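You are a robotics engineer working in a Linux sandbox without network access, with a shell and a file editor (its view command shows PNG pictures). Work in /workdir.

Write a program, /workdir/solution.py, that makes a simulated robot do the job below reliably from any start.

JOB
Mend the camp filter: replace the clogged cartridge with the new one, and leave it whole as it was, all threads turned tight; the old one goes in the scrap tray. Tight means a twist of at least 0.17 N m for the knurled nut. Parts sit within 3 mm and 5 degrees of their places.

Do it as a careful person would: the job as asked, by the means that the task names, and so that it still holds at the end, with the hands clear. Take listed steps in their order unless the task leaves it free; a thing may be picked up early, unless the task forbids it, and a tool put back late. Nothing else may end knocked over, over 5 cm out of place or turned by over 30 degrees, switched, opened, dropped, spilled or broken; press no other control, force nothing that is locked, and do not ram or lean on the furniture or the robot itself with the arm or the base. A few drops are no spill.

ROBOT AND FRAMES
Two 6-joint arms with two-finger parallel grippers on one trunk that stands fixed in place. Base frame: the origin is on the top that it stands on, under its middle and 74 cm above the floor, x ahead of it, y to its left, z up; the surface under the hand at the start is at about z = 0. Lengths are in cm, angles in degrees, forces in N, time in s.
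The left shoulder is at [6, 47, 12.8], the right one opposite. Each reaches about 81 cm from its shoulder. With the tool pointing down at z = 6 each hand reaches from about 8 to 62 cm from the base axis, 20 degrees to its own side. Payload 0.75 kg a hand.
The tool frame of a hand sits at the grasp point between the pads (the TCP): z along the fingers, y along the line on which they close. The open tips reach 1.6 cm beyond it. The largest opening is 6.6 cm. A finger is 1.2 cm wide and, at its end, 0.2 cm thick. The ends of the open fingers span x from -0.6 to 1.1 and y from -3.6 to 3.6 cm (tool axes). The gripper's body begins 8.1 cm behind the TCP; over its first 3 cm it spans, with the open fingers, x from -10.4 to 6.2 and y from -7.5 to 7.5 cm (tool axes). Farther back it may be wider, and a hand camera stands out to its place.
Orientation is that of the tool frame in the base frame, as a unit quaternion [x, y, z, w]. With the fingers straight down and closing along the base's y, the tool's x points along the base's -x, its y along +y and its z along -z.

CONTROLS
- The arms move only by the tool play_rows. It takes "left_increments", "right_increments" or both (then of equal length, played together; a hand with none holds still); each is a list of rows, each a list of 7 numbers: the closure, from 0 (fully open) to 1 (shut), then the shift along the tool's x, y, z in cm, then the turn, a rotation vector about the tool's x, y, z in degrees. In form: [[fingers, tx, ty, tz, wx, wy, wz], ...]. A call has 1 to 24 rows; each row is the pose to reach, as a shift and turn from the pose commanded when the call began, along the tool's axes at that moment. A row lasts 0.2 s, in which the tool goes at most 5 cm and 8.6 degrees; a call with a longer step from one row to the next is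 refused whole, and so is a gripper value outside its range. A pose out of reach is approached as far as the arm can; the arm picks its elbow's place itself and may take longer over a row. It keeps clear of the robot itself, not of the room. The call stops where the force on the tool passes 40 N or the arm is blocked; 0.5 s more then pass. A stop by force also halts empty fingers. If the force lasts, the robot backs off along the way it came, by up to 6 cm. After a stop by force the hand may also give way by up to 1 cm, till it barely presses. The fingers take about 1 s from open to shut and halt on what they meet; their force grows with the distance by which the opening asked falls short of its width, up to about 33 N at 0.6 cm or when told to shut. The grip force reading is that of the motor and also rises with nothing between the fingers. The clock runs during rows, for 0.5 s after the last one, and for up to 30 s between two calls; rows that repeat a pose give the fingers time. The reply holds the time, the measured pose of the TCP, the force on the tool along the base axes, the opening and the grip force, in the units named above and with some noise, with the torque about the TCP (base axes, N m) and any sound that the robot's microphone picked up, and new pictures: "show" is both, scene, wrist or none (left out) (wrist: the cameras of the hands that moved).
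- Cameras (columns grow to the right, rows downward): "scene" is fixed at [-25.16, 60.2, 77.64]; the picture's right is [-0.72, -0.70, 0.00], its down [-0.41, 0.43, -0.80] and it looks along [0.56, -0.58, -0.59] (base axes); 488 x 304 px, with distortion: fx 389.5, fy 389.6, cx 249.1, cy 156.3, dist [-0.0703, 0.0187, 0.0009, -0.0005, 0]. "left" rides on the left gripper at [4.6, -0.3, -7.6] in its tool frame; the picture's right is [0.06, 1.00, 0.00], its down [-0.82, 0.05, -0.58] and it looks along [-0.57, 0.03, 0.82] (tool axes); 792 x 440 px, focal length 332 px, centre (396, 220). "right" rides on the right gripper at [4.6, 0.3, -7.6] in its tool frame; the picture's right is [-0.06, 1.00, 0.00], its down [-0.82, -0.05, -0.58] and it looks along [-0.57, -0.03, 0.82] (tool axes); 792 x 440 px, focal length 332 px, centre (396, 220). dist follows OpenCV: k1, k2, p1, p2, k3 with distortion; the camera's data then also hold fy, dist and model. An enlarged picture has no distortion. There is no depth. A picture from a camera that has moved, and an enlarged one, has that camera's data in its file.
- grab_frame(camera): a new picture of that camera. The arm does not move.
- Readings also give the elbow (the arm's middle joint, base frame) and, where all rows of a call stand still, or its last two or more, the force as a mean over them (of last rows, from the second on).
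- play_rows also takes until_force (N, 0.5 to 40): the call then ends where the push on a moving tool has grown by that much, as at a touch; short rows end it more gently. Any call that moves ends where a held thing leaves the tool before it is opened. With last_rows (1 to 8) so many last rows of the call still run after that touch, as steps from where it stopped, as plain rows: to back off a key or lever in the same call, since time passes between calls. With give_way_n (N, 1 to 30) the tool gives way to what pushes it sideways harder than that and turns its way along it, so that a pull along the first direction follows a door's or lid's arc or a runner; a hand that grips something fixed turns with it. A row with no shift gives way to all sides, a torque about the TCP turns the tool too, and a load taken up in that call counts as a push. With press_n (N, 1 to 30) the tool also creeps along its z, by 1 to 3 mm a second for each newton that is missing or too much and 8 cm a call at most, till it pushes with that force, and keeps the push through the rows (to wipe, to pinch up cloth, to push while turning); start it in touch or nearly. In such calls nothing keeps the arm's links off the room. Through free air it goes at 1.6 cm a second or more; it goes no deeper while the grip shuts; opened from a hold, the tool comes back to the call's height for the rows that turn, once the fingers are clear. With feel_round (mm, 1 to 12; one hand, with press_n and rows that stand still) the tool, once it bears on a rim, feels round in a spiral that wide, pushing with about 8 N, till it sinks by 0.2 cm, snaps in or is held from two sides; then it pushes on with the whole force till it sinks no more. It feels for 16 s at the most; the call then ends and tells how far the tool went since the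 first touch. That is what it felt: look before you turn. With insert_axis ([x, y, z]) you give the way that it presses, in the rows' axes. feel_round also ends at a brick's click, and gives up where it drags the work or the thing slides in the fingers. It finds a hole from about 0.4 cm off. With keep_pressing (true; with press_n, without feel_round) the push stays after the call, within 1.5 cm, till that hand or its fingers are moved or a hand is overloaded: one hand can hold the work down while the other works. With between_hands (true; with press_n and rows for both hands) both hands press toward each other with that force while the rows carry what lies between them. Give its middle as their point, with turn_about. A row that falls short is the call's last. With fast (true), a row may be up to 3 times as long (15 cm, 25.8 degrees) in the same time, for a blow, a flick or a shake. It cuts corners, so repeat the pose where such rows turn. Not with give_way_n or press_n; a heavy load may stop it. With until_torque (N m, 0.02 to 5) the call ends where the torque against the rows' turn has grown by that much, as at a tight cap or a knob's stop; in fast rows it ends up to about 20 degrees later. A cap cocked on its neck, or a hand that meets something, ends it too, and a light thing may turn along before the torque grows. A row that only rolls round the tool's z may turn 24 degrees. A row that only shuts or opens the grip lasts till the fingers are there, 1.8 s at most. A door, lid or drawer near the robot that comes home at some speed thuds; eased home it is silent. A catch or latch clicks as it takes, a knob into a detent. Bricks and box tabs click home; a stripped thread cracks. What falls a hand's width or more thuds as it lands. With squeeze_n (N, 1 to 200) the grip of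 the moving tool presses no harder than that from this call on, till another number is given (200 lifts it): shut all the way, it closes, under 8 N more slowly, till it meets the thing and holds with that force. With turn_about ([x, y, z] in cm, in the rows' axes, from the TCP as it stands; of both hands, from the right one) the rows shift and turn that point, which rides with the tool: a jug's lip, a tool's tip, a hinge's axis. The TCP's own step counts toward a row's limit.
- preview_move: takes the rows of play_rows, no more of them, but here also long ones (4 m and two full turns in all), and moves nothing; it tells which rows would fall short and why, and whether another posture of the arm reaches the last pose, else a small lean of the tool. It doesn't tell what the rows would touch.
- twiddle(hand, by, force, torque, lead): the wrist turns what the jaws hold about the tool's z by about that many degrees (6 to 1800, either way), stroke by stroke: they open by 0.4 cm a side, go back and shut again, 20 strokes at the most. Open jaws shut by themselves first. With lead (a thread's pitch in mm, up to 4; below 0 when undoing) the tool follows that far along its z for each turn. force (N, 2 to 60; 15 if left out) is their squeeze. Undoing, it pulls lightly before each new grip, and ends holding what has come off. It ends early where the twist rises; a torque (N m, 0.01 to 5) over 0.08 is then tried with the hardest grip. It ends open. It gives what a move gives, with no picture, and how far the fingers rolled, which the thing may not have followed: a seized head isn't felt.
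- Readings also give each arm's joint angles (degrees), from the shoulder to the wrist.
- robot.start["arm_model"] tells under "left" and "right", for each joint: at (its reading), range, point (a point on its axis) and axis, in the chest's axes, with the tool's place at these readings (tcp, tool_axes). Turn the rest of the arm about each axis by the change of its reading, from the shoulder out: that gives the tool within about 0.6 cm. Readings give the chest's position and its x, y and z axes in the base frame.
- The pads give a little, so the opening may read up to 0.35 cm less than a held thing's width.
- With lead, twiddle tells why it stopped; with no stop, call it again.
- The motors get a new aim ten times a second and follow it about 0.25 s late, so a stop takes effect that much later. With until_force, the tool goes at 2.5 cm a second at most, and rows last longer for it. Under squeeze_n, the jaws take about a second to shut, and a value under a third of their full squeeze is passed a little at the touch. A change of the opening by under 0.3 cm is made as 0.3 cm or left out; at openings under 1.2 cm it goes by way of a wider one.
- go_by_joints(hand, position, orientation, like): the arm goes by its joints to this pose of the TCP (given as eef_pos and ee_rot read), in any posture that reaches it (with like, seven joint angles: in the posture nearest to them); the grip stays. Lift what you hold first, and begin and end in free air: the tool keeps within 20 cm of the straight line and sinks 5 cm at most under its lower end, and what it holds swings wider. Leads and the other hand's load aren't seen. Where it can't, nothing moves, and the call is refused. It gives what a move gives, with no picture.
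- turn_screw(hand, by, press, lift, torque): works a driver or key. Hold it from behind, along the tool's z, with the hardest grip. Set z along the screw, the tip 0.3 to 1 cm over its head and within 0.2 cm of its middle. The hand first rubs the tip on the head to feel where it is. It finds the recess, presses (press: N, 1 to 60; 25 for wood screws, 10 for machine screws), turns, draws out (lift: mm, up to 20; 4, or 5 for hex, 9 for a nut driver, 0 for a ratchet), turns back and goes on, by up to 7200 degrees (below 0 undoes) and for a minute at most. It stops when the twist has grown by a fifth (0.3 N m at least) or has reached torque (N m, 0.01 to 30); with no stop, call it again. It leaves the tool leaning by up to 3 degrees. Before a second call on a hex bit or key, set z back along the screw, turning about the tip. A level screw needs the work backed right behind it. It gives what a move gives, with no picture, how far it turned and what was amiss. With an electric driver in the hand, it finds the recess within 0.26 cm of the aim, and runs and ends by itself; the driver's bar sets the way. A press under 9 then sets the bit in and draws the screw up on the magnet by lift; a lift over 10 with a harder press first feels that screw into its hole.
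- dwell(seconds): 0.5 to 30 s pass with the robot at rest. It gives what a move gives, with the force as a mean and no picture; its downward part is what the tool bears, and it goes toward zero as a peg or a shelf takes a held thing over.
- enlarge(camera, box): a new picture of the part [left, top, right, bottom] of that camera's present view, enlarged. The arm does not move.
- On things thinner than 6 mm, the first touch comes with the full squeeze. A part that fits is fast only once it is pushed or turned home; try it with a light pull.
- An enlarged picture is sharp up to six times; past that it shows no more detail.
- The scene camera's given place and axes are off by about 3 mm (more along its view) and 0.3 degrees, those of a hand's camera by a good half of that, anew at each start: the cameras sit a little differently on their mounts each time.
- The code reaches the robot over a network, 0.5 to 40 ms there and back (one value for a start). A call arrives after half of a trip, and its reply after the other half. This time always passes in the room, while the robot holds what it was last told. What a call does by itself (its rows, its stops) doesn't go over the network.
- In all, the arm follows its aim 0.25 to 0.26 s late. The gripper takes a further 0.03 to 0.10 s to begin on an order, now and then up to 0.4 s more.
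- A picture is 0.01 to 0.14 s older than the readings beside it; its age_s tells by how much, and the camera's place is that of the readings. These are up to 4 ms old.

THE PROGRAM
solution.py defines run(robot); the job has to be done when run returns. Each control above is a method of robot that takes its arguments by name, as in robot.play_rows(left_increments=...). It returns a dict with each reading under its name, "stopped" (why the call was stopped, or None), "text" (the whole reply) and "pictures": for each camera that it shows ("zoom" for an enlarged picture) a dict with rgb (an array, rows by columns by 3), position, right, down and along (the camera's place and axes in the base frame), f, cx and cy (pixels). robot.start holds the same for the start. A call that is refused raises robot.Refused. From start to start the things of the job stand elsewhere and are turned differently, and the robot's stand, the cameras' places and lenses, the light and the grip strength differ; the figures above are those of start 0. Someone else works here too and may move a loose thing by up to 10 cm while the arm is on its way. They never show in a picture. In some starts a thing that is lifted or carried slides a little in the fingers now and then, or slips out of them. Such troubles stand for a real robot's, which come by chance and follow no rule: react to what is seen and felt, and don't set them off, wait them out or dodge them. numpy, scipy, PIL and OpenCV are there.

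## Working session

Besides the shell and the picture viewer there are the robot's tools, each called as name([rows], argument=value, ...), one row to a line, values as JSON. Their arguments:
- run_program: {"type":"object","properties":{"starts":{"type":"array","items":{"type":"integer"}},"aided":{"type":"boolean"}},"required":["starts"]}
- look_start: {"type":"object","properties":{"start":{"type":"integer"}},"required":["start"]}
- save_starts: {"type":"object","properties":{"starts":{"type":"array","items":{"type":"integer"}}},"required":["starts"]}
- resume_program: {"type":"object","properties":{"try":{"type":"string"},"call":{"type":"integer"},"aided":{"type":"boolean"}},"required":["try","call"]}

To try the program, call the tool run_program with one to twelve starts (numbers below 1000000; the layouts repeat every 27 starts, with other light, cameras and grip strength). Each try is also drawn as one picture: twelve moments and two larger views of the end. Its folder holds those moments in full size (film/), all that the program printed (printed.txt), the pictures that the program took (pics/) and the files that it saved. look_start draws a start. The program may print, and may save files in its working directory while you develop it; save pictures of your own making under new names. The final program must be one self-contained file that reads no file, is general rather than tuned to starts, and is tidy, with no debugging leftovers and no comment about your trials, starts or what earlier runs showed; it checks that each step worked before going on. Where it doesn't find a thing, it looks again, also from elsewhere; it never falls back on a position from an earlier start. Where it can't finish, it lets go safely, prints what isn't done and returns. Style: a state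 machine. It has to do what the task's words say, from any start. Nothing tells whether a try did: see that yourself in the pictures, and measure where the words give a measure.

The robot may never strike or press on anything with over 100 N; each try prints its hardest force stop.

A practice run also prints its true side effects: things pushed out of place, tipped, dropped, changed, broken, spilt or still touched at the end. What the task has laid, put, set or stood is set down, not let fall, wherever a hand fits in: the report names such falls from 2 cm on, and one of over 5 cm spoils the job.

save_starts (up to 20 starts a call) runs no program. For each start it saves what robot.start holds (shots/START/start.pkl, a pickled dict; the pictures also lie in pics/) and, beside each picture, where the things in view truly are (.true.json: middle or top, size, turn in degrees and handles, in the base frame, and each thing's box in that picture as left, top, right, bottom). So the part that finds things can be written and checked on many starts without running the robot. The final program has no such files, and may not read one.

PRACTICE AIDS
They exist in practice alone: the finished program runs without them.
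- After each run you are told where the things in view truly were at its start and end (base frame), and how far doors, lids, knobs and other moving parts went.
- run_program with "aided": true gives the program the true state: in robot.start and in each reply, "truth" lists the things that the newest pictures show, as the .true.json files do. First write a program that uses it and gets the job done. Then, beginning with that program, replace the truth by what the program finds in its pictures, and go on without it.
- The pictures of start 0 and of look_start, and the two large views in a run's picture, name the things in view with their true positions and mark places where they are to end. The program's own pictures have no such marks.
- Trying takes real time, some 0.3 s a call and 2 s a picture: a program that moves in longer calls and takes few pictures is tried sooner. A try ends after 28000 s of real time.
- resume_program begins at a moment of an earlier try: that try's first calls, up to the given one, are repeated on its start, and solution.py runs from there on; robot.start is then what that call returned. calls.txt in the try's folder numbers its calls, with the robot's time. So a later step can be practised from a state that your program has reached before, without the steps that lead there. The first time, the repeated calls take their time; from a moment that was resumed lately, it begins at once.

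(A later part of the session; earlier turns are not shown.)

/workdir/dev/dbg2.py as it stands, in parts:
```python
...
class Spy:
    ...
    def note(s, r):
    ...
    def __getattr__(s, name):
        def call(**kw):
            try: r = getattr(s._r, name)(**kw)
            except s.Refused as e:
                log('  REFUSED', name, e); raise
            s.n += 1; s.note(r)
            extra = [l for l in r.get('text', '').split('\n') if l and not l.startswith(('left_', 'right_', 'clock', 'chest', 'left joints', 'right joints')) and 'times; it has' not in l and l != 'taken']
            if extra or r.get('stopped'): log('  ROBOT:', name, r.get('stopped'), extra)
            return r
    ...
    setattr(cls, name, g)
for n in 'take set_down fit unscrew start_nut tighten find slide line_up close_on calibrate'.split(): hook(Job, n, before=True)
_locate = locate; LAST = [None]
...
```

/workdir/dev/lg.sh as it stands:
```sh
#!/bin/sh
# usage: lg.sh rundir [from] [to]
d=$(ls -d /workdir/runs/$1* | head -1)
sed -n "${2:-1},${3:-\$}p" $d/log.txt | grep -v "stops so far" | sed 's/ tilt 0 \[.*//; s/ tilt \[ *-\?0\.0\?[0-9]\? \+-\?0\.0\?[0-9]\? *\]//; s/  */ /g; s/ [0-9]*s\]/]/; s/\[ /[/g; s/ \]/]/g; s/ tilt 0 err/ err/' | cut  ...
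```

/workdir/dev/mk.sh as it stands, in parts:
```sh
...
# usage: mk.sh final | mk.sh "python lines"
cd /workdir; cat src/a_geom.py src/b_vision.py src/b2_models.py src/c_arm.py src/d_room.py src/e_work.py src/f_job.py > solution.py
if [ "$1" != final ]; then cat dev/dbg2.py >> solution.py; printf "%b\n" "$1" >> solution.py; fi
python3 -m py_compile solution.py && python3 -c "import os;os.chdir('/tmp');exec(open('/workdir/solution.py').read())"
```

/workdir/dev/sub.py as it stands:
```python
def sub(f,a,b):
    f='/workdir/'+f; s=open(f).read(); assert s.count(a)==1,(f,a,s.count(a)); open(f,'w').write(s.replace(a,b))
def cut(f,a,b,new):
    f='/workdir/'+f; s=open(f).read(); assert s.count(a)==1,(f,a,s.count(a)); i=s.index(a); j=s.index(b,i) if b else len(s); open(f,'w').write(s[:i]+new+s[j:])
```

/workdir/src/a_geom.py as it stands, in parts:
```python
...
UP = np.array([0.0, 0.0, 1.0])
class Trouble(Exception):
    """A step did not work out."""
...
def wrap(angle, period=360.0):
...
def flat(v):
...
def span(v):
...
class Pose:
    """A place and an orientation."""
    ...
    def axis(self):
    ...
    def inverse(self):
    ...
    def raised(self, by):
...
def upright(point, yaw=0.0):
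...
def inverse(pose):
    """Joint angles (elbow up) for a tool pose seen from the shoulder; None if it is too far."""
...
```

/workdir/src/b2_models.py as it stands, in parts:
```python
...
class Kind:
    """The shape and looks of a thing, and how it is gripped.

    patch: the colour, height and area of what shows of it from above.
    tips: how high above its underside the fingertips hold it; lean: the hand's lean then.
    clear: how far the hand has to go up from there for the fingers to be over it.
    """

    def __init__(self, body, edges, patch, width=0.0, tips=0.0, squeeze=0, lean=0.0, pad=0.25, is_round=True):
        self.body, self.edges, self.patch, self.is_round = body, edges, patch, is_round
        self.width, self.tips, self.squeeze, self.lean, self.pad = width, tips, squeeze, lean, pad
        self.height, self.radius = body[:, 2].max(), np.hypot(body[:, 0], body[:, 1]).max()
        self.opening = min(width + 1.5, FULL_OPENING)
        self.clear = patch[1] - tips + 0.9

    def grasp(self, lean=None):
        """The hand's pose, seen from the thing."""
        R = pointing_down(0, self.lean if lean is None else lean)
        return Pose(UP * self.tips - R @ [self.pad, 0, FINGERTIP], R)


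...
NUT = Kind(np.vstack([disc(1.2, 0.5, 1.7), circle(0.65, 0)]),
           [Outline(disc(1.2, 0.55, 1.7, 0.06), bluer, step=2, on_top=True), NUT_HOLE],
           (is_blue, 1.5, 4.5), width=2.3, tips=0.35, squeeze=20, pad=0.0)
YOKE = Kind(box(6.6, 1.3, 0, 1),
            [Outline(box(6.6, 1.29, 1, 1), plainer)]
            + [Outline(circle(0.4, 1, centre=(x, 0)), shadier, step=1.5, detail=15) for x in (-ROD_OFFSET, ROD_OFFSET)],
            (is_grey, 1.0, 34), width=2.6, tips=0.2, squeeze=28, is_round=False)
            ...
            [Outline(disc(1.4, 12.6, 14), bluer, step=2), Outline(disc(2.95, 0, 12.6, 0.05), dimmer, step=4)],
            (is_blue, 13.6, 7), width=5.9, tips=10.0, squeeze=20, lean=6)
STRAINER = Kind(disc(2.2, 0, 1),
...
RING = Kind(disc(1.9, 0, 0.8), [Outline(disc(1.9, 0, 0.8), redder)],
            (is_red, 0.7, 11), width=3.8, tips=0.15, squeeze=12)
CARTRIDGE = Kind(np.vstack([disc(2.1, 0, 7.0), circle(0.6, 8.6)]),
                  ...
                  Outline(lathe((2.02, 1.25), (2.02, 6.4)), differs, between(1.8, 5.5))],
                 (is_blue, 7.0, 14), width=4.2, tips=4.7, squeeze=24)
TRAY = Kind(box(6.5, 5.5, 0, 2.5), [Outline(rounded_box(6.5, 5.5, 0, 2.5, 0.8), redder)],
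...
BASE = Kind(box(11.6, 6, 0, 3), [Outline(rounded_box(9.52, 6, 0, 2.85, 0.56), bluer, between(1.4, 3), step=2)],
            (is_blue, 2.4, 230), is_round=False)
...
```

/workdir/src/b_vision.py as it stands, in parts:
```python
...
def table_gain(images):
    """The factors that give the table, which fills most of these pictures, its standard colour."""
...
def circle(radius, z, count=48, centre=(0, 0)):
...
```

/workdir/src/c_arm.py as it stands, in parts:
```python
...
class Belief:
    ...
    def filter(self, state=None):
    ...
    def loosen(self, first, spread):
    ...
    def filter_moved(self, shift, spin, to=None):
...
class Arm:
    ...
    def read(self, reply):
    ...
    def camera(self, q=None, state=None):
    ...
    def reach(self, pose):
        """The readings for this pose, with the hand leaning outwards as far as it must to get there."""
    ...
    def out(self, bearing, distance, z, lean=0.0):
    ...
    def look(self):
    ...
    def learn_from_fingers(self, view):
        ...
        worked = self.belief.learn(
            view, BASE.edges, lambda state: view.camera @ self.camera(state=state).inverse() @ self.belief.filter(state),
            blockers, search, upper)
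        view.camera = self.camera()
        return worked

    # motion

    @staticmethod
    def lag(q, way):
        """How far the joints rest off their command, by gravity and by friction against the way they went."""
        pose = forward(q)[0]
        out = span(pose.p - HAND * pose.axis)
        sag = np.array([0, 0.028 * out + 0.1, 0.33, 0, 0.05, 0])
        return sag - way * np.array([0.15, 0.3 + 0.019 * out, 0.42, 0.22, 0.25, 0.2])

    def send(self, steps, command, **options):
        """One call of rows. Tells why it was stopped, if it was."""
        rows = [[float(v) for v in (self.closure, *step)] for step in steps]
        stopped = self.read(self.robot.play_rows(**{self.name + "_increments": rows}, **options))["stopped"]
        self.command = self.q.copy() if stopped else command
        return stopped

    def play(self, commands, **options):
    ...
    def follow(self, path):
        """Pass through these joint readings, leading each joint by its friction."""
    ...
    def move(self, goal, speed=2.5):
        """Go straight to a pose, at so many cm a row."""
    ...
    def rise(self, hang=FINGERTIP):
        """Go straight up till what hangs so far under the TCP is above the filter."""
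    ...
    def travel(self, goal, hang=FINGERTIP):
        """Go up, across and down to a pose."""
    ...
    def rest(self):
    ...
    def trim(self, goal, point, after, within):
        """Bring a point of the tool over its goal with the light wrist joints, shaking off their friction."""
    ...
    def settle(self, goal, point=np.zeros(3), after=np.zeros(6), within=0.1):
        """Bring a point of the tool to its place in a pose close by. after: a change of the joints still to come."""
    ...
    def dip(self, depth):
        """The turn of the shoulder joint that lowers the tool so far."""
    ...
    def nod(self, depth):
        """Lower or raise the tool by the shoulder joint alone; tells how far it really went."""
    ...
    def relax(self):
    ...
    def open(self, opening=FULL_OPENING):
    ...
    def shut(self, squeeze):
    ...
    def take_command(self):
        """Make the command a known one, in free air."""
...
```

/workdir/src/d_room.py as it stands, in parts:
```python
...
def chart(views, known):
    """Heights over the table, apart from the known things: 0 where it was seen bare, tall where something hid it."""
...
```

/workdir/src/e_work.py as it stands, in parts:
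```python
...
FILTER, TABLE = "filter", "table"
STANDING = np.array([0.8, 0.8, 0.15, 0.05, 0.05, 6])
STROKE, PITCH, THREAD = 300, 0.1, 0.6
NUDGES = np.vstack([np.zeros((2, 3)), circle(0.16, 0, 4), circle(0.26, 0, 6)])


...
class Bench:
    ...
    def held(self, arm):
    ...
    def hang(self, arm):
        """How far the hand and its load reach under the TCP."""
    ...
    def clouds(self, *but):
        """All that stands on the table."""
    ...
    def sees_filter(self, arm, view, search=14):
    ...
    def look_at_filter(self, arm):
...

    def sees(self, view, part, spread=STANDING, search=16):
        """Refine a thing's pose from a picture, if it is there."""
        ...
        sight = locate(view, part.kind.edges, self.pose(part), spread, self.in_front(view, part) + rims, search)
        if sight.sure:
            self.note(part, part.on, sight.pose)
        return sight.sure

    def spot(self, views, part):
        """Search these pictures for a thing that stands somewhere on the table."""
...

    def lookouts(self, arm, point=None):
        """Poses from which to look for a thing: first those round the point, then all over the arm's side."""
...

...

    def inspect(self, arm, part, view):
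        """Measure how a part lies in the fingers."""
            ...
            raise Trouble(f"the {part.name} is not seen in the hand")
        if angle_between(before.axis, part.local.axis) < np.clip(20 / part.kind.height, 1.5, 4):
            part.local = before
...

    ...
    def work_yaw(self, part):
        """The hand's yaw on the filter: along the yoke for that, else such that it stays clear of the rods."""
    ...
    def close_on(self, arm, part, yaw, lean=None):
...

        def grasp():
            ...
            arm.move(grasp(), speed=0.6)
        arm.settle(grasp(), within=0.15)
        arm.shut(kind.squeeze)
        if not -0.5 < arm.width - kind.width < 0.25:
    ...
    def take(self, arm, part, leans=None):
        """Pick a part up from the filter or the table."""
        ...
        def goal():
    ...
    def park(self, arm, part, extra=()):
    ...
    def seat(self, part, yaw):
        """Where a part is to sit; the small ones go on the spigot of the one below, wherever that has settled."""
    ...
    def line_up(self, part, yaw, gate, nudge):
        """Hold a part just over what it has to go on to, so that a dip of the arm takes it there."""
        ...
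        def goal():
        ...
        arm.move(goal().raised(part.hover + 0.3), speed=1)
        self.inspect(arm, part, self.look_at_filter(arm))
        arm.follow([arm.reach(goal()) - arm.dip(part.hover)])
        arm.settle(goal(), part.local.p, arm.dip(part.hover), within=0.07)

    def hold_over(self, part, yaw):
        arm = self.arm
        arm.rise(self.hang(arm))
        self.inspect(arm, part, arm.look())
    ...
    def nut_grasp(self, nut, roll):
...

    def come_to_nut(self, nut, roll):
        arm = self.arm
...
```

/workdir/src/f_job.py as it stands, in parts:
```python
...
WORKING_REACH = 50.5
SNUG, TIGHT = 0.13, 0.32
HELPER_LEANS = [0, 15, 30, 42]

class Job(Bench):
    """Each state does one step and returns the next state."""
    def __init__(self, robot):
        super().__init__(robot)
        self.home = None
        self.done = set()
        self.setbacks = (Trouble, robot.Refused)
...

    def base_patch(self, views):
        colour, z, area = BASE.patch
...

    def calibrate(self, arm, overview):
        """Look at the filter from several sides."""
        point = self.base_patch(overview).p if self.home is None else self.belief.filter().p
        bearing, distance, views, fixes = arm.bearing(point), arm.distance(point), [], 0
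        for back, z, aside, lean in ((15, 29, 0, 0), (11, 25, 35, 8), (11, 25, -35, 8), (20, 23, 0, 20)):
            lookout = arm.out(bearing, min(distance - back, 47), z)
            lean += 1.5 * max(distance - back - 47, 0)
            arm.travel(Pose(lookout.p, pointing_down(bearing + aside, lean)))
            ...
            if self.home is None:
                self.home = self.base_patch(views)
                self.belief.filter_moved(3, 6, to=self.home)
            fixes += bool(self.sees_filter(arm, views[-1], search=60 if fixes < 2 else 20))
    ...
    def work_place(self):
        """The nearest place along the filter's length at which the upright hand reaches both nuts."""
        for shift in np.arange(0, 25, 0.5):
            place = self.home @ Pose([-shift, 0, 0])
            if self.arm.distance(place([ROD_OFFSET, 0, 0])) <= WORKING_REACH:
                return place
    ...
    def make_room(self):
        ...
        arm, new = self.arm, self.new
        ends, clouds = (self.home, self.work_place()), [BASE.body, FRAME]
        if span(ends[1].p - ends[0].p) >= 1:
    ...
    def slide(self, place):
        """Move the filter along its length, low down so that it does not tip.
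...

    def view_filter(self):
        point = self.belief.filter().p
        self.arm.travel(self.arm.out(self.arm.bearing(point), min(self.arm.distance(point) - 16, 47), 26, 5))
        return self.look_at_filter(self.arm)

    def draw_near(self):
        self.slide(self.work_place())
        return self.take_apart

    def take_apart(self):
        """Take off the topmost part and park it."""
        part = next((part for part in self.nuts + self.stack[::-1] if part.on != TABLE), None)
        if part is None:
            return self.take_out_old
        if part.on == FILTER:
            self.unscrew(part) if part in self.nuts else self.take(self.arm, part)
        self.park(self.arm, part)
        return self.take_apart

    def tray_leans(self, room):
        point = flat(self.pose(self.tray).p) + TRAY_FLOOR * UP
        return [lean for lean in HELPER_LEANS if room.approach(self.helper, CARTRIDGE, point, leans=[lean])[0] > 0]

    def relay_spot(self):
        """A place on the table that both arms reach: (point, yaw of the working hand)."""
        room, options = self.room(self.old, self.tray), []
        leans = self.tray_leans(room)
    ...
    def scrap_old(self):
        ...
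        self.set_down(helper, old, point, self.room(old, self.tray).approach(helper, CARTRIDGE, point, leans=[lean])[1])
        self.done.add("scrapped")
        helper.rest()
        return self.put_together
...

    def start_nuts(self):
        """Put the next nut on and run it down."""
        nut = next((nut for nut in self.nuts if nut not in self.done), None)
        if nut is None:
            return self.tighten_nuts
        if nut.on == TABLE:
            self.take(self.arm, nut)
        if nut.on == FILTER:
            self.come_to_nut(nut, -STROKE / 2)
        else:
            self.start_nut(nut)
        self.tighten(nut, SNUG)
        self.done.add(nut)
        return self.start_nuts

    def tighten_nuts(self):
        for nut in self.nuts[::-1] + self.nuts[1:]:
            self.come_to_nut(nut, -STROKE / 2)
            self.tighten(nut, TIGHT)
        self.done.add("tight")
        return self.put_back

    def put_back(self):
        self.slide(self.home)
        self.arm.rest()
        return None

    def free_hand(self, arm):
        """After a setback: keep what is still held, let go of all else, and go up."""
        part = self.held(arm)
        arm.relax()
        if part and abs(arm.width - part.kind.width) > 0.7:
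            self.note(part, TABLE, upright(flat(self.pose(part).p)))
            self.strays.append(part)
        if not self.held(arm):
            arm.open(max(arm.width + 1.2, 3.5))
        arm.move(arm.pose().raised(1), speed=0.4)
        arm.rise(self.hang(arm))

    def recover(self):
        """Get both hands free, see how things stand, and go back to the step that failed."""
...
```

```bash
cd /workdir; grep "RESULT\|Trouble\|Error" runs/029_start5/log.txt; grep "filter r" runs/029_start5/log.txt | cut -c1-100
```

```text
[691 860s] RESULT [0, 0, 0] plain 0.4 went 0.60 nut-rod [ 0.06 -0.1   0.62] [ 0.03 -0.18  0.6 ] ENGAGED
[703 873s] RESULT [0, 0, 0] plain 0.15 went 0.51 nut-rod [ 0.04 -0.17  0.64] [ 0.01 -0.13  0.63] ENGAGED
[715 890s] RESULT [0, 0, 0] stir 0.3 went 0.56 nut-rod [ 0.09 -0.12  0.61] [ 0.24 -0.17  0.56] ENGAGED
[727 904s] RESULT [0, -0.15, 0] plain 0.4 went 0.60 nut-rod [ 0.05 -0.13  0.62] [ 0.04 -0.11  0.61] ENGAGED
[741 920s] RESULT [0, -0.15, 0] plain 0.15 went 0.47 nut-rod [ 0.11 -0.07  0.8 ] [ 0.06 -0.13  0.61] ENGAGED
[755 940s] RESULT [0, -0.15, 0] stir 0.3 went 0.58 nut-rod [ 0.05 -0.11  0.61] [-0.01 -0.07  0.54] ENGAGED
[769 958s] RESULT [0.15, 0, 0] plain 0.4 went 0.52 nut-rod [ 0.25 -0.18  0.65] [ 0.22 -0.15  0.63] ENGAGED
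[781 971s] RESULT [0.15, 0, 0] plain 0.15 went 0.49 nut-rod [ 0.19 -0.11  0.63] [ 0.16 -0.17  0.63] ENGAGED
[795 991s] RESULT [0.15, 0, 0] stir 0.3 went 0.63 nut-rod [ 0.08 -0.11  0.57] [ 0.23 -0.09  0.49] ENGAGED
[809 1009s] RESULT [-0.15, 0, 0] plain 0.4 went 0.46 nut-rod [-0.05  0.    0.71] [ 0.07 -0.21  0.57] ENGAGED
[822 1023s] RESULT [-0.15, 0, 0] plain 0.15 went 0.53 nut-rod [ 0.14 -0.02  0.6 ] [ 0.05 -0.19  0.59] ENGAGED
[835 1041s] RESULT [-0.15, 0, 0] stir 0.3 went 0.51 nut-rod [ 0.07 -0.04  0.66] [ 0.45 -0.13  0.56] ENGAGED
[847 1055s] RESULT [0, 0.15, 0] plain 0.4 went 0.46 nut-rod [0.11 0.17 0.71] [0.22 0.29 0.72] free
[858 1069s] RESULT [0, 0.15, 0] plain 0.15 went 0.54 nut-rod [0.01 0.17 0.7 ] [0.17 0.27 0.71] free
[868 1084s] RESULT [0, 0.15, 0] stir 0.3 went 0.37 nut-rod [0.01 0.13 0.74] [0.44 0.18 0.73] free
[684 853s] filter r True 68/0.99 F [ 36.53 -11.44] 85.3 err [-0.07 -0.24] -0.7 tilt 0 [-0.23  0.32 -
[686 854s]  filter r True 82/0.98 F [ 36.53 -11.45] 85.3 err [-0.07 -0.25] -0.7 tilt 0 [-0.23  0.32 
[698 867s]  filter r True 77/0.97 F [ 36.51 -11.47] 85.3 err [-0.09 -0.27] -0.7 tilt 0 [-0.23  0.32 
[710 880s]  filter r True 78/0.97 F [ 36.53 -11.48] 85.3 err [-0.17 -0.28] -0.7 tilt 0 [-0.23  0.31 
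[722 897s]  filter r True 79/0.95 F [ 36.7  -11.57] 85.9 err [-0.1  -0.27] -1.1 tilt 0 [-0.21  0.31 
[734 910s]  filter r True 79/0.98 F [ 36.7  -11.59] 86.1 err [-0.1  -0.29] -0.9 tilt 0 [-0.21  0.32 
[748 927s]  filter r True 73/0.97 F [ 36.71 -11.6 ] 86.3 err [-0.19 -0.3 ] -0.7 tilt 0 [-0.21  0.32 
[762 948s]  filter r True 81/0.96 F [ 36.7 -11.6] 86.3 err [-0.2 -0.3] -0.7 tilt 0 [-0.21  0.31 -0.3
[776 964s]  filter r True 82/0.94 F [ 36.85 -11.63] 86.8 err [-0.15 -0.23] -1.2 tilt 0 [-0.2   0.31 
[788 977s]  filter r True 81/0.96 F [ 36.92 -11.67] 87.1 err [-0.08 -0.27] -0.9 tilt 0 [-0.2   0.32 
[802 998s]  filter r True 70/0.99 F [ 37.01 -11.7 ] 87.5 err [-0.19 -0.3 ] -0.5 tilt 0 [-0.2   0.32 
[816 1015s]  filter r True 66/1.00 F [ 36.97 -11.75] 87.6 err [-0.13 -0.35] -0.4 tilt 0 [-0.19  0.33
[829 1030s]  filter r True 72/1.00 F [ 36.92 -11.74] 87.7 err [-0.08 -0.34] -1.3 tilt 0 [-0.19  0.32
[842 1049s]  filter r True 77/0.88 F [ 37.19 -11.77] 88.8 err [-0.11 -0.27] -2.2 tilt 0 [-0.18  0.31
[851 1059s]  filter r True 87/0.99 F [ 37.22 -11.77] 89.5 err [-0.08 -0.27] -1.5 tilt 0 [-0.18  0.32
[862 1072s]  filter r True 89/0.98 F [ 37.19 -11.78] 89.8 err [-0.11 -0.28] -1.2 tilt 0 [-0.18  0.31
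```

```bash
cd /workdir; n=$(grep -n "TROUBLE" runs/027_start3/log.txt | head -1 | cut -d: -f1); dev/lg.sh 027_start3 $((n-14)) $((n+8)); cat runs/027_start3/printed.txt; k=$(grep "TROUBLE" runs/027_start3/log.txt | head -1 | sed 's/^\[\([0-9]*\).*/\1/'); sed -n "$((k-2)),$((k+1))p" runs/027_start3/calls.txt | cut -c1-600; ls runs/027_start3 | grep -v "^v0\|^s0"
```

```text
[316] sees seal ring True 119/0.96 [20.66 -25.44 -0.02] true [21.6, -26.0, 0.4] err [-0.94 0.56 -0.02]
[316] == STATE take_apart 14:43:39
[316] == STATE take_out_old 14:43:39
[316] take r clogged cartridge
[316] close_on r clogged cartridge 54.57 None
[321] filter r True 375/0.95 F [25.17 -5.4] 89.6 err [-1.63 0.7] 2.6
[321] sees clogged cartridge True 81/0.82 [-0.01 0.01 3.71] true [26.8, -6.1, 8.1] err [-1.64 0.69 -0.09]
[323] filter r True 247/0.94 F [25.17 -5.39] 89.6 err [-1.63 0.71] 2.6
[323] sees clogged cartridge True 135/0.81 [-0.02 0. 3.66] true [26.8, -6.1, 8.1] err [-1.63 0.69 -0.14]
[325] settled [0.05 -0.06 -0.1] [0.17 0.01 0.23]
[326] shut 3.96 21.7 F [3.4, 6.8, 0.7]
[328] sees clogged cartridge True 141/0.89 [0.31 0.02 6.16] tilt [0.25 0.] true [26.8, -6.2, 10.0] err [-1.62 0.69 -0.14]
[328] sees clogged cartridge True 142/0.90 [0.3 0.01 6.15] true [26.8, -6.2, 10.0] err [-1.62 0.69 -0.13]
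[329] ROBOT: play_rows stopped in row 5 (right hand): the held thing left the tool; the commanded pose is now the measured one ['stopped in row 5 (rig
[329] !! TROUBLE the right arm was stopped: stopped in row 5 (right hand): the held thing left the tool; the commanded pose is now the measured one pl
[329] == STATE recover 14:43:59
[339] filter r True 148/0.83 F [25.02 -5.26] 89.6 err [-1.78 0.84] 2.6
[339] find r clogged cartridge
[341] sees clogged cartridge True 29/0.52 [25.49 -4.16 0.19] true [26.8, -6.1, 8.1] err [-1.31 1.94 -3.61]
[341] == STATE take_out_old 14:44:09
[342] == STATE scrap_old 14:44:12
[342] find l scrap tray
[344] sees scrap tray True 163/0.92 [26.1 21.95 0.01] true [28.0, 22.0, 1.3] err [-1.9 -0.05 -0.04] yaw err 2.0
Setback: the right arm was stopped: stopped in row 5 (right hand): the held thing left the tool; the commanded pose is now the measured one
Setback: the clogged cartridge is nowhere to be seen
Setback: the clogged cartridge is nowhere to be seen
Setback: the clogged cartridge is nowhere to be seen
Setback: the clogged cartridge is nowhere to be seen
Not done
calls 465 clock 592.5
327 444.7 s play_rows
328 444.8 s grab_frame
329 446.4 s play_rows
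330 447.1 s play_rows
calls.txt
film
film.png
log.txt
pics
printed.txt
solution.py
```

```bash
cd /workdir; for s in 0 1 2 16 9; do echo "== $s"; grep "STATE" runs/027_start$s/log.txt | awk '{printf "%s%s:%s ", $1, $2, $5}' | sed 's/\[//g; s/\]//g' | cut -c1-700; echo; done; grep -h "ROBOT" runs/027_start*/log.txt | sed 's/^\[[^]]*\] *//' | cut -c1-220 | sort | uniq -c | sort -rn | head -20
```

```text
== 0
00s:survey 4851s:make_room 4851s:draw_near 4851s:take_apart 132173s:take_apart 219304s:take_apart 242333s:take_apart 266370s:take_apart 288400s:take_apart 311432s:take_apart 311432s:take_out_old 334468s:scrap_old 365505s:put_together 396538s:put_together 446594s:put_together 477632s:put_together 518680s:put_together 638815s:recover 646823s:put_together 665840s:put_together 665840s:start_nuts 8481046s:start_nuts 9411191s:recover 9501203s:start_nuts 9511203s:recover 9591210s:start_nuts 11471504s:recover 11551515s:start_nuts 13771867s:give_up 

== 1
00s:survey 4852s:make_room 4852s:draw_near 4852s:take_apart 132173s:take_apart 216294s:take_apart 238322s:take_apart 263359s:take_apart 285390s:take_apart 307420s:take_apart 307420s:take_out_old 331458s:scrap_old 363498s:put_together 393528s:put_together 425565s:put_together 456602s:put_together 499654s:put_together 542700s:put_together 542700s:start_nuts 739916s:start_nuts 8901154s:recover 9001165s:recover 9091172s:recover 9181180s:start_nuts 9361202s:recover 9451211s:start_nuts 9691242s:give_up 

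== 2
00s:survey 4850s:make_room 7177s:draw_near 90108s:take_apart 173223s:take_apart 261347s:take_apart 284374s:take_apart 308407s:take_apart 330435s:take_apart 352463s:take_apart 352463s:take_out_old 376499s:scrap_old 407536s:put_together 443577s:put_together 474609s:put_together 505646s:put_together 550700s:put_together 591742s:put_together 591742s:start_nuts 776948s:start_nuts 9441199s:recover 9521210s:start_nuts 11281493s:recover 11361504s:start_nuts 12321660s:recover 12401671s:recover 12481678s:start_nuts 12521684s:give_up 

== 16
00s:survey 4850s:make_room 7180s:draw_near 7180s:take_apart 152196s:take_apart 232315s:take_apart 254340s:take_apart 278375s:take_apart 301405s:take_apart 323433s:take_apart 323433s:take_out_old 347469s:scrap_old 378510s:put_together 408539s:put_together 449582s:put_together 482618s:put_together 527673s:put_together 563712s:put_together 563712s:start_nuts 755916s:start_nuts 9001139s:recover 9091151s:start_nuts 9101151s:recover 9181158s:start_nuts 9191158s:recover 9271165s:start_nuts 9281165s:recover 9361171s:start_nuts 10541354s:give_up 

== 9
00s:survey 4854s:make_room 4854s:draw_near 4854s:take_apart 131172s:take_apart 220300s:take_apart 242326s:take_apart 270366s:take_apart 292394s:take_apart 314423s:take_apart 314423s:take_out_old 339459s:scrap_old 375505s:put_together 409542s:put_together 438579s:recover 447588s:put_together 621807s:recover 630816s:put_together 8061040s:recover 8151049s:put_together 9911272s:recover 10001282s:put_together 10241314s:give_up 

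   1358 ROBOT: play_rows None ['stops so far: 1, the hardest at 40 N']
      1 ROBOT: play_rows stopped in row 7 (right hand): the held thing left the tool; the commanded pose is now the measured one ['stopped in row 7 (right hand): the held thing left the tool; the commanded pose is now the measur
      1 ROBOT: play_rows stopped in row 6 (right hand): the held thing left the tool; the commanded pose is now the measured one ['stopped in row 6 (right hand): the held thing left the tool; the commanded pose is now the measur
      1 ROBOT: play_rows stopped in row 5 (right hand): the held thing left the tool; the commanded pose is now the measured one ['stopped in row 5 (right hand): the held thing left the tool; the commanded pose is now the measur
      1 ROBOT: play_rows stopped in row 5 (right hand): the force on the tool passed its limit at 40 N (the readings are from after the stop); the commanded pose is now the measured one ['stops so far: 1, the hardest at 40 N', '
      1 ROBOT: play_rows stopped in row 15 (right hand): the force on the tool passed its limit at 40 N (the readings are from after the stop); the commanded pose is now the measured one ['stops so far: 1, the hardest at 40 N', 
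      1 ROBOT: play_rows stopped in row 1 (right hand): the held thing left the tool; the commanded pose is now the measured one ['stopped in row 1 (right hand): the held thing left the tool; the commanded pose is now the measur
```

```bash
cd /workdir; for s in 0 1 2 16 9; do for n in $(grep -n "held thing left.*\[" runs/027_start$s/log.txt | grep ROBOT | cut -d: -f1); do echo "== $s"; dev/lg.sh 027_start$s $((n-7)) $((n+6)) | cut -c1-140; done; done
```

```text
== 1
[879] roll 315 q6 167.2 lag 1.8 twist 0.24 2.19 F [6.1, 10.9, 11.5]
[881] nod -0.50 -> -0.01 z 20.21 F [6.0, 19.2, -0.1]
[883] tighten far nut 0.13
[885] filter r True 249/0.91 F [19.79 -12.27] 105.3 err [-0.21 0.03] 0.3
[887] nod -0.19 -> -0.27 z 20.55 F [4.0, 13.3, 3.4]
[888] settled [-0.01 -0.02 -0.05] [1.53 -1.11 -0.17]
[889] shut 2.26 17.3 F [2.9, 7.0, 1.3]
[890] ROBOT: play_rows stopped in row 7 (right hand): the held thing left the tool; the commanded pose is now the measured one ['stopped in 
[890] roll 300 q6 -10.9 lag 0.0 twist 0.02 0.0 F [-0.5, 0.1, -1.3]
[890] !! TROUBLE turning the far nut was stopped: stopped in row 7 (right hand): the held thing left the tool; the commanded pose is now the
[890] == STATE recover 15:14:22
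[900] filter r False 28/0.23 F [19.79 -12.27] 105.3 err [2.29 -1.57] 17.3
[900] filter r None 26/0.41 F [19.79 -12.27] 105.3 err [2.29 -1.57] 17.3
[900] !! TROUBLE the filter is not where it was look_at_filter < view_filter < recover
== 1
[926] filter r True 223/0.91 F [17.4 -10.59] 87.8 err [-0.1 0.11] -0.2
[928] filter r True 140/0.93 F [17.41 -10.61] 87.8 err [-0.09 0.09] -0.2
[930] filter r True 89/0.74 F [17.41 -10.61] 87.8 err [-0.09 0.09] -0.2
[930] tighten far nut 0.13
[932] filter r True 227/0.94 F [17.42 -10.61] 87.9 err [-0.08 0.09] -0.1
[934] settled [-0.05 0.04 0.31] [0.13 -0.67 0.22]
[935] shut 2.23 19.0 F [1.8, 7.0, 0.4]
[936] ROBOT: play_rows stopped in row 6 (right hand): the held thing left the tool; the commanded pose is now the measured one ['stopped in 
[936] roll 300 q6 -42.8 lag 0.0 twist -0.03 0.0 F [-0.9, -5.1, -4.2]
[936] !! TROUBLE turning the far nut was stopped: stopped in row 6 (right hand): the held thing left the tool; the commanded pose is now the
[936] == STATE recover 15:15:21
[945] filter r None 48/0.81 F [17.42 -10.61] 87.9 err [-1.48 -1.01] -9.1
[945] == STATE start_nuts 15:15:30
[948] filter r False 61/0.34 F [17.42 -10.61] 87.9 err [-1.48 -1.01] -9.1
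== 1
[957] tighten far nut 0.13
[959] filter r True 229/0.91 F [18.72 -9.57] 97.4 err [-0.18 0.03] 0.4
[960] nod 0.36 -> -0.02 z 20.79 F [-0.6, -4.0, -1.3]
[961] nod 0.69 -> -0.03 z 20.82 F [-2.2, -9.9, -2.4]
[962] nod 0.72 -> -0.14 z 20.97 F [-0.5, -3.3, 2.0]
[963] nod 0.86 -> 0.16 z 20.81 F [-5.6, -14.2, -6.5]
[968] settled [-0.1 0.02 1.26] [0.91 -1.74 0.03]
[969] ROBOT: play_rows stopped in row 1 (right hand): the held thing left the tool; the commanded pose is now the measured one ['stopped in 
[969] !! TROUBLE the right arm was stopped: stopped in row 1 (right hand): the held thing left the tool; the commanded pose is now the measu
[969] == STATE give_up 15:16:00
```

```bash
cd /workdir; cp -r src src_bak2; grep -h -A1 "find [rl]" runs/027_start*/log.txt | grep "sees" | sed 's/^\[[^]]*\] *sees //; s/ \[.*//' | awk '{n=$NF; ok=$(NF-1); $NF=""; $(NF-1)=""; a[$0]=a[$0] " " (ok=="True"?"":"!") n} END{for(k in a) print k, a[k]}' | cut -c1-400; grep -h " spot " runs/027_start*/log.txt | wc -l;  grep -h "roll [0-9]" runs/027_start0/log.txt | sed 's/^\[[^]]*\] *//; s/ F .*//' | sed -n 1,14p
```

```text
yoke    115/0.99 116/0.99 116/0.99 116/0.99 115/0.99
new cartridge    74/0.88 79/0.93 68/1.00 81/0.94 82/0.93 79/0.94 71/0.80 78/0.92 78/0.91 79/0.91
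far nut    45/1.00 45/1.00 45/1.00 45/1.00
dome    149/0.90 144/0.86 152/0.92 150/0.89 141/0.84
carbon block    73/0.95 75/0.97 75/1.00 77/0.99 73/0.95
scrap tray    158/0.90 72/0.90 138/0.85 31/1.00 167/0.95 54/0.89 167/0.95 109/0.95 163/0.92 156/0.88 166/0.94 157/0.89 166/0.95 43/0.98 151/0.88 81/0.98
clogged cartridge    81/0.93 80/0.92 78/0.91 81/0.94 29/0.52 !16/0.22 !16/0.21 !16/0.22 !20/0.26 78/0.92 67/0.89
near nut    45/1.00 45/1.00 45/1.00 46/1.00 45/1.00
seal ring    44/1.00 45/1.00 44/1.00 45/1.00 45/1.00 45/1.00
56
roll 315 q6 165.2 lag 0.6 twist 0.04 2.17
roll 300 q6 150.5 lag 0.8 twist 0.03 2.17
roll 300 q6 149.0 lag 0.8 twist 0.07 2.32
roll 300 q6 150.9 lag 0.6 twist 0.02 2.17
roll 300 q6 151.1 lag 0.3 twist 0.04 2.2
roll 300 q6 150.8 lag 0.6 twist 0.08 2.32
roll 20 q6 -129.5 lag 0.8 twist 0.05 2.13
roll 20 q6 -109.4 lag 0.7 twist -0.01 2.13
roll 20 q6 -89.6 lag 0.9 twist 0.04 2.13
roll 20 q6 -69.4 lag 0.6 twist 0.06 2.13
roll 20 q6 -49.4 lag 0.6 twist 0.05 2.13
roll 20 q6 -29.4 lag 0.7 twist 0.06 2.13
roll 20 q6 -9.5 lag 0.8 twist 0.05 2.13
roll 20 q6 10.6 lag 0.7 twist 0.03 2.13
```

```bash
cd /workdir; cat > /tmp/ed.py <<'EOF'
exec(open('/workdir/dev/sub.py').read())
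M='src/b2_models.py'; W='src/e_work.py'; J='src/f_job.py'; A='src/c_arm.py'
sub(M,'''    clear: how far the hand has to go up from there for the fingers to be over it.
    """

    def __init__(self, body, edges, patch, width=0.0, tips=0.0, squeeze=0, lean=0.0, pad=0.25, is_round=True):
        self.body, self.edges, self.patch, self.is_round = body, edges, patch, is_round
''','''    clear: how far the hand has to go up from there for the fingers to be over it.
    blur: by how many degrees its tilt in the fingers may be misjudged.
    """

    def __init__(self, body, edges, patch, width=0.0, tips=0.0, squeeze=0, lean=0.0, pad=0.25, blur=4.0, is_round=True):
        self.body, self.edges, self.patch, self.blur, self.is_round = body, edges, patch, blur, is_round
''')
sub(M,'squeeze=20, pad=0.0)','squeeze=20, pad=0.0, blur=6)')
sub(M,'squeeze=20, lean=6)','squeeze=20, lean=6, blur=1.5)')
sub(M,'tips=0.15, squeeze=12)','tips=0.15, squeeze=12, blur=12)')
sub(M,'tips=4.7, squeeze=24)','tips=4.7, squeeze=24, blur=2.3)')
sub(W,'np.clip(20 / part.kind.height, 1.5, 4):','part.kind.blur:')
sub(W,'''STROKE, PITCH, THREAD = 300, 0.1, 0.6
NUDGES = np.vstack([np.zeros((2, 3)), circle(0.16, 0, 4), circle(0.26, 0, 6)])
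''','''NUDGES = np.vstack([np.zeros(3), circle(0.19, 0, 4)[[3, 1, 0, 2]], circle(0.32, 0, 8)[1::2]])
STROKE, PITCH, THREAD = 300, 0.1, 0.6
SNUG, TIGHT = 0.13, 0.33
''')
sub(W,'''    def sees(self, view, part, spread=STANDING, search=16):''','''    def sees(self, view, part, spread=STANDING, search=16, share=0.0):''')
sub(W,'''        if sight.sure:
            self.note(part, part.on, sight.pose)
        return sight.sure
''','''        seen = sight.sure and sight.share > share
        if seen:
            self.note(part, part.on, sight.pose)
        return seen
''')
cut(W,'    def lookouts(self','    def inspect(','''    def lookouts(self, arm, aside=0.0):
        """Poses from which the arm sees all its side of the table."""
        inward = -np.sign(arm.shoulder[1])
        return [arm.out(inward * (bearing - aside), 23 + 0.2 * lean + 0.3 * aside, 30, lean)
                for bearing, lean in ((0, -8), (0, 20), (35, 20), (35, -8), (68, -8), (68, 24))]

    def close_lookouts(self, arm, point):
        for aside, back in ((0, 5), (0, 15), (15, 10), (-15, 10)):
            near = np.clip(arm.distance(point) - back, 22, 46)
            yield arm.out(arm.bearing(point) + aside, near, 24, np.clip(2 * (arm.distance(point) - back - near), -10, 30))

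    def find(self, arm, part):
        """Look for a thing on the table, from one place after the other."""
        known = part.local is not None
        close = list(self.close_lookouts(arm, self.pose(part).p)) if known else []
        for lookout in close + self.lookouts(arm, 17):
            arm.travel(lookout, self.hang(arm))
            view = arm.look()
            if known and self.sees(view, part, share=0.65) or self.spot([view], part):
                return
        raise Trouble(f"the {part.name} is nowhere to be seen")

''')
sub(W,'''        arm.settle(grasp(), within=0.15)
''','''        arm.settle(grasp(), within=0.06 if kind is NUT else 0.15)
''')
sub(W,'''        self.inspect(arm, part, self.look_at_filter(arm))
        arm.follow([arm.reach(goal()) - arm.dip(part.hover)])
        arm.settle(goal(), part.local.p, arm.dip(part.hover), within=0.07)
''','''        self.inspect(arm, part, self.look_at_filter(arm))
        arm.follow([arm.reach(goal()) - arm.dip(part.hover)])
        arm.settle(goal(), part.local.p, arm.dip(part.hover), within=0.07)
        if part.kind in (NUT, YOKE):
            self.inspect(arm, part, self.look_at_filter(arm))
            arm.trim(goal(), part.local.p, arm.dip(part.hover), within=0.07)
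''')
cut(W,'    def come_to_nut(',None,'''    def come_to_nut(self, nut):
        arm = self.arm
        arm.open(NUT.opening)
        arm.travel(self.nut_grasp(nut, 0).raised(2.2))
        self.look_at_filter(arm)
        arm.move(self.nut_grasp(nut, 0), speed=0.6)

    def find_roll_axis(self):
        """Pictures at several rolls of the hand show where the camera sits beside the axis."""
        arm = self.arm
        self.belief.loosen(arm.first + 6, [0.06, 0.06])
        for roll in (0, -STROKE / 2, -STROKE / 5, STROKE / 5):
            arm.roll(roll - arm.q[5])
            self.look_at_filter(arm)

    def grip_nut(self, nut, roll, squeeze=NUT.squeeze):
        """Roll the open hand, centre it on the nut and shut it."""
        arm = self.arm
        arm.roll(roll - arm.q[5])
        self.look_at_filter(arm)
        arm.settle(self.nut_grasp(nut, roll))
        arm.shut(squeeze)
        if not -0.5 < arm.width - NUT.width < 0.25:
            raise Trouble(f"the fingers did not close well on the {nut.name}")

    @staticmethod
    def slack(nut):
        """By how many degrees a nut can be turned on before it is down on a level yoke."""
        return (nut.local.p[2] - nut.seat[2]) / PITCH * 360

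    def turn_nut(self, nut, by, **options):
        before = self.arm.q[5]
        stopped = self.arm.roll(by, **options)
        if nut.on == FILTER:
            height = nut.local.p[2] - PITCH * (self.arm.q[5] - before) / 360
            nut.local.p[2] = nut.seat[2] + np.clip(height - nut.seat[2], -PITCH, THREAD)
        if stopped:
            raise Trouble(f"turning the {nut.name} was stopped: {stopped}")

    def release_nut(self):
        self.arm.relax()
        self.arm.open(NUT.opening)
        self.belief.filter_moved(0.08, 0.4)

    def comes_off(self):
        """A light pull on the nut in the fingers."""
        return self.arm.nod(-0.5) < -0.22

    def unscrew(self, nut):
        """Turn a nut off its rod; the hand is round it."""
        arm = self.arm
        for _ in range(14):
            at_end = nut.local.p[2] > nut.seat[2] + THREAD - PITCH / 3
            self.grip_nut(nut, STROKE / 2)
            self.turn_nut(nut, -STROKE)
            if at_end and self.comes_off():
                nut.on, nut.local = arm, NUT.grasp().inverse()
                arm.move(arm.pose().raised(1), speed=0.4)
                arm.rise(self.hang(arm))
                self.belief.filter_moved(0.08, 0.4)
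                return self.inspect(arm, nut, arm.look())
            self.release_nut()
        raise Trouble(f"the {nut.name} does not come off")

    def start_nut(self, nut):
        """Set a held nut on its rod and turn it till the thread holds."""
        arm, trial = self.arm, 70
        yaw = arm.bearing(self.seat(nut, 0).p) + STROKE / 2
        self.hold_over(nut, yaw)
        for nudge in NUDGES:
            self.line_up(nut, yaw, nut.gates[0], nudge)
            off = NUT.grasp() @ nut.local
            if span(off.p) > 0.35 or abs(off.p[2]) > 0.6 or off.tilt > NUT.blur + 2:
                raise Trouble(f"the {nut.name} sits askew in the fingers")
            depth = self.pose(nut).p[2] - nut.seat[2] - THREAD + 0.3
            if arm.nod(depth) > depth - 0.12:
                arm.nod(0.3)
            self.turn_nut(nut, trial, speed=8)
            self.belief.filter_moved(0.08, 0.4)
            arm.relax()
            if not self.comes_off():
                nut.on, nut.local = FILTER, Pose(nut.seat + (THREAD - PITCH * trial / 360) * UP)
                arm.relax()
                self.turn_nut(nut, STROKE - trial)
                return self.release_nut()
            arm.nod(-0.6)
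            arm.roll(-trial)
        raise Trouble(f"the {nut.name} does not take the thread")

    def free_turn(self, nut):
        """How far a nut can surely be turned on before the yoke, which rocks on the dome, bears on both."""
        return min(self.slack(nut), sum(self.slack(each) for each in self.nuts) - 200)

    def run_down(self, nut):
        while self.free_turn(nut) > STROKE / 3:
            self.grip_nut(nut, -STROKE / 2)
            self.turn_nut(nut, min(self.free_turn(nut), STROKE))
            self.release_nut()

    def tighten(self, nut):
        """Turn a nut on in small steps till the wrist feels that it is tight."""
        arm, strained = self.arm, 0
        for _ in range(6):
            self.grip_nut(nut, -STROKE / 2, squeeze=200)
            while arm.q[5] < STROKE / 2 - 10 and strained < 120:
                gently = arm.twist >= SNUG or arm.q[5] < 12 - STROKE / 2
                self.turn_nut(nut, 5 if gently else 20)
                strained = strained + 5 if arm.twist >= SNUG else 0
                if arm.twist >= TIGHT:
                    return self.release_nut()
            self.release_nut()
        raise Trouble(f"the {nut.name} does not get tight")
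''')
sub(J,'''SNUG, TIGHT = 0.13, 0.32
''','')
cut(J,'        self.home = None\n        self.done','    def base_patch','''        self.home, self.scrapped = None, False
        self.started, self.tight = set(), set(self.nuts)
        self.setbacks = (Trouble, robot.Refused)
        self.interrupted, self.failures, self.lost = None, 0, []

    def survey(self):
        """Find the filter, calibrate both arms on it, and chart the table."""
        arms, views = (self.helper, self.arm), {}
        for arm in arms:
            arm.take_command()
            arm.open()
            arm.rest()
        for arm in arms:
            arm.gain, views[arm] = 1.0, []
            for lookout in self.lookouts(arm, 5 * self.failures):
                arm.travel(lookout)
                views[arm].append(arm.look())
            arm.gain = table_gain([view.image for view in views[arm]])
            for view in views[arm]:
                view.image *= arm.gain
            arm.learn_from_fingers(views[arm][-1])
            views[arm] += self.calibrate(arm, views[arm])
            arm.rest()
        for arm in arms:
            for view in views[arm]:
                view.camera = arm.camera(view.q)
        views = views[self.arm] + views[self.helper]
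        for part in (self.tray, self.new):
            if not self.spot(views, part):
                raise Trouble(f"the {part.name} is nowhere to be seen")
        self.heights = chart(views, self.clouds())
        self.helper, self.arm = sorted(arms, key=lambda arm: arm.distance(self.pose(self.tray).p))
        pose = self.belief.filter()
        bearing = self.arm.bearing(pose.p)
        self.home = upright(pose.p, bearing + wrap(pose.yaw - bearing, 180))
        self.belief.filter_moved(0, 0, to=self.home)
        return self.make_room

''')
sub(J,'''            lookout = arm.out(bearing, min(distance - back, 47), z)
''','''            lookout = arm.out(bearing, min(distance - back, 47), z + 1.5 * self.failures)
''')
sub(J,'''            place = self.home @ Pose([-shift, 0, 0])
''','''            place = self.belief.filter() @ Pose([-shift, 0, 0])
''')
sub(J,'''ends, clouds = (self.home, self.work_place())''','''ends, clouds = (self.belief.filter(), self.work_place())''')
cut(J,'    def view_filter(','    def draw_near','''    def view_filter(self):
        """Look at the filter from some way off; search for it if it is not where it was."""
        arm = self.arm
        for aside in (0, 0, 20, -20):
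            pose = self.belief.filter()
            arm.travel(arm.out(arm.bearing(pose.p) + aside, min(arm.distance(pose.p) - 16, 47), 26, 5), self.hang(arm))
            view = arm.look()
            if self.sees_filter(arm, view, search=30):
                return
            patch = self.base_patch([view])
            if patch:
                self.belief.filter_moved(1.5, 5, to=upright(patch.p, pose.yaw + wrap(patch.yaw - pose.yaw, 180)))
        raise Trouble("the filter is not where it was")

''')
cut(J,'    def base_patch','    def calibrate','''    @staticmethod
    def base_patch(views):
        """The rough pose of the filter's blue base; None if these pictures do not show it."""
        colour, z, area = BASE.patch
        patches = [patch for view in views for patch in view.patches(colour, z) if 0.35 * area < patch[1] < 1.6 * area]
        return min(patches, key=lambda patch: abs(patch[1] - area))[0] if patches else None

''')
sub(J,'''        point = self.base_patch(overview).p if self.home is None else self.belief.filter().p
        bearing, distance, views, fixes = arm.bearing(point), arm.distance(point), [], 0
''','''        rough = self.base_patch(overview) if self.home is None else self.belief.filter()
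        if rough is None:
            raise Trouble("the filter is nowhere to be seen")
        bearing, distance, views, fixes = arm.bearing(rough.p), arm.distance(rough.p), [], 0
''')
sub(J,'''self.home = self.base_patch(views)
''','''self.home = self.base_patch(views) or rough
''')
cut(J,'    def take_apart(','    def tray_leans','''    def take_apart(self):
        """Take off the topmost part and park it."""
        part = next((part for part in self.nuts + self.stack[::-1] if part.on != TABLE), None)
        if part is None:
            return self.take_out_old
        if part.on == FILTER and part in self.nuts:
            self.come_to_nut(part)
            if len(self.tight) == 2:
                self.find_roll_axis()
            self.tight.clear()
            self.unscrew(part)
        elif part.on == FILTER:
            self.take(self.arm, part)
        self.park(self.arm, part)
        return self.take_apart

''')
sub(J,'''        self.done.add("scrapped")
''','''        self.scrapped = True
''')
cut(J,'    def start_nuts(',None,'''    def start_nuts(self):
        """Put the next nut on its rod."""
        nut = next((nut for nut in self.nuts if nut not in self.started), None)
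        if nut is None:
            return self.run_nuts_down
        if nut.on == FILTER:
            self.come_to_nut(nut)
            self.unscrew(nut)
        elif nut.on == TABLE:
            self.take(self.arm, nut)
        self.start_nut(nut)
        self.started.add(nut)
        return self.start_nuts

    def run_nuts_down(self):
        for nut in self.nuts[::-1]:
            self.come_to_nut(nut)
            self.run_down(nut)
        return self.tighten_nuts

    def tighten_nuts(self):
        nut = next((nut for nut in self.nuts if nut not in self.tight), None)
        if nut is None:
            return self.put_back
        self.come_to_nut(nut)
        self.tighten(nut)
        self.tight.add(nut)
        return self.tighten_nuts

    def put_back(self):
        self.slide(self.home)
        self.arm.rest()
        return None

    # setbacks

    def free_hand(self, arm):
        """Keep what is still held and can come along, let go of all else, and go up."""
        part = self.held(arm)
        if part and abs(arm.width - part.kind.width) > 0.7:
            self.note(part, TABLE, upright(flat(self.pose(part).p)))
            self.lost.append(part)
        elif part in self.nuts and np.linalg.norm(self.pose(part).p - self.seat(part, 0).p) < THREAD + 0.25:
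            part.on, part.local = FILTER, Pose(part.seat + THREAD * UP)
        arm.relax()
        if not self.held(arm):
            arm.open(max(arm.width + 1.2, 3.5))
        arm.move(arm.pose().raised(2), speed=0.4)
        arm.rise(self.hang(arm))
        arm.take_command()

    def fell_back(self, part):
        """Whether a part that has left the fingers is in its place on the filter."""
        before = part.local
        if part in self.nuts or span(before.p - self.belief.filter().p) > 5:
            return False
        part.on, part.local = FILTER, Pose(part.seat)
        self.arm.open()
        self.arm.travel(self.seat(part, self.work_yaw(part)).raised(part.kind.clear + 3) @ part.kind.grasp())
        if not self.sees(self.look_at_filter(self.arm), part, [0.5, 0.5, 0.5, 0.05, 0.05, 3], share=0.6):
            part.on, part.local = TABLE, before
        return part.on == FILTER

    def recover(self):
        """Get the hands free, see how things stand, and go back to the step that failed."""
        arm = self.arm
        self.free_hand(self.helper)
        self.free_hand(arm)
        if self.interrupted == self.survey:
            return self.survey
        self.helper.travel(self.helper.out(0, 24, 32), self.hang(self.helper))
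        if self.held(arm) not in (None, self.old):
            self.park(arm, self.held(arm))
        self.belief.filter_moved(0.3, 1.5)
        self.view_filter()
        while self.lost:
            if not self.fell_back(self.lost[-1]):
                self.find(arm, self.lost[-1])
            self.lost.pop()
        return self.take_out_old if self.interrupted == self.scrap_old else self.interrupted

    def give_up(self):
        """Put down what is held, draw the arms back, and say what is not done."""
        for arm in (self.helper, self.arm):
            try:
                self.free_hand(arm)
                if self.held(arm):
                    self.park(arm, self.held(arm))
                arm.rest()
            except self.setbacks as trouble:
                print(f"Setback: {trouble}")
        if not self.scrapped:
            print("Not done: the clogged cartridge is not in the scrap tray")
        for part in [self.new] + self.stack + self.nuts:
            if part.on != FILTER:
                print(f"Not done: the {part.name} is not on the filter")
            elif part in self.nuts and part not in self.tight:
                print(f"Not done: the {part.name} is not tight")
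        if self.interrupted == self.put_back:
            print("Not done: the filter is not back where it stood")

    def run(self, state=None):
        state, patience = state or self.survey, 12
        while state:
            try:
                following = self.step(state)
                self.failures *= state == self.recover
            except self.setbacks as trouble:
                print(f"Setback: {trouble}")
                self.interrupted = self.interrupted if state == self.recover else state
                self.failures, patience = self.failures + 1, patience - 1
                following = self.recover if self.failures < 4 and patience else self.give_up
            state = following

    def step(self, state):
        return state()


def run(robot):
    Job(robot).run()
''')
sub('dev/dbg2.py',"'take set_down fit unscrew start_nut tighten find slide line_up close_on calibrate'","'take set_down fit unscrew start_nut tighten run_down find slide line_up close_on calibrate view_filter fell_back free_hand'")
sub('dev/dbg2.py',"and 'times; it has' not in l and l != 'taken']","and 'times; it has' not in l and l != 'taken' and not l.startswith('stops so far')]")
EOF
python3 /tmp/ed.py && dev/mk.sh "" && cat dev/t6.py dev/t7.py | head -40
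```

```text
exec(open('/workdir/dev/ov.py').read().split("if __name__")[0])
hole=lambda r,test: Outline(circle(r,1,centre=(5.2,0)),test,step=1.5)
models={'old':[Outline(box(6.56,1.26,1,1),greyer)],'new':[Outline(box(6.6,1.29,1,1),greyer)],'rb':[Outline(rounded_box(6.6,1.3,0,1,0.06),greyer)]}
for run,ns in (('026_start0',(649,651,656,658,661,663,676)),):
  for n in ns:
    v=vload(run,n); on,p,R=v.parts['yoke']; P=Pose(p,R); H=Pose(*v.hand)
    out=[]
    for k,e in models.items():
        s=locate(v,e,P,[.5,.5,.5,.03,.03,3],search=10); out.append('%s %s %d/%.2f'%(k,(H.inverse()@s.pose).p if on!='table' else s.pose.p,s.matched,s.share))
    print(n,on,' | '.join(out))
import re
for run in sorted(glob.glob('runs/02[0-5]*')+glob.glob('runs/019*')):
  for f in sorted(glob.glob(run+'/v*_r.pkl')):
    v=load(f)
    if not hasattr(v,'parts') or 'yoke' not in v.parts: continue
    on,p,R=v.parts['yoke']; H=Pose(*v.hand); F=upright([*v.filter[:2],0],v.filter[2])
    if on=='filter' and v.parts['near nut'][0]=='table' and v.parts['far nut'][0]=='table' and span(H.p-F.p)<1.5 and H.p[2]<24:
        out=[]
        for k,e in models.items():
            s=locate(v,e,F@Pose([0,0,17]),[.5,.5,.5,.03,.03,3],search=10); out.append('%s %s %d/%.2f'%(k,(F.inverse()@s.pose).p,s.matched,s.share))
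        print(f,'%.1f'%H.p[2],' | '.join(out))
exec(open('/workdir/dev/ov.py').read().split("if __name__")[0])
ims=[]
for a in sys.argv[1:]:
    run,n=a.split(':'); v=vload(run,n); on,p,R=v.parts['yoke']; P=Pose(p,R)
    c=v.project(P([5.5,0,1])).astype(int); im=np.clip(v.image,0,255).astype(np.uint8)
    x0=np.clip(c[0]-70,0,792-140); y0=np.clip(c[1]-45,0,340)
    im=cv2.resize(im[y0:y0+100,x0:x0+140],None,fx=2.4,fy=2.4,interpolation=cv2.INTER_CUBIC); cv2.putText(im,a[4:],(4,14),0,.45,(255,0,255),1); ims.append(im)
sheet(ims,4)
```

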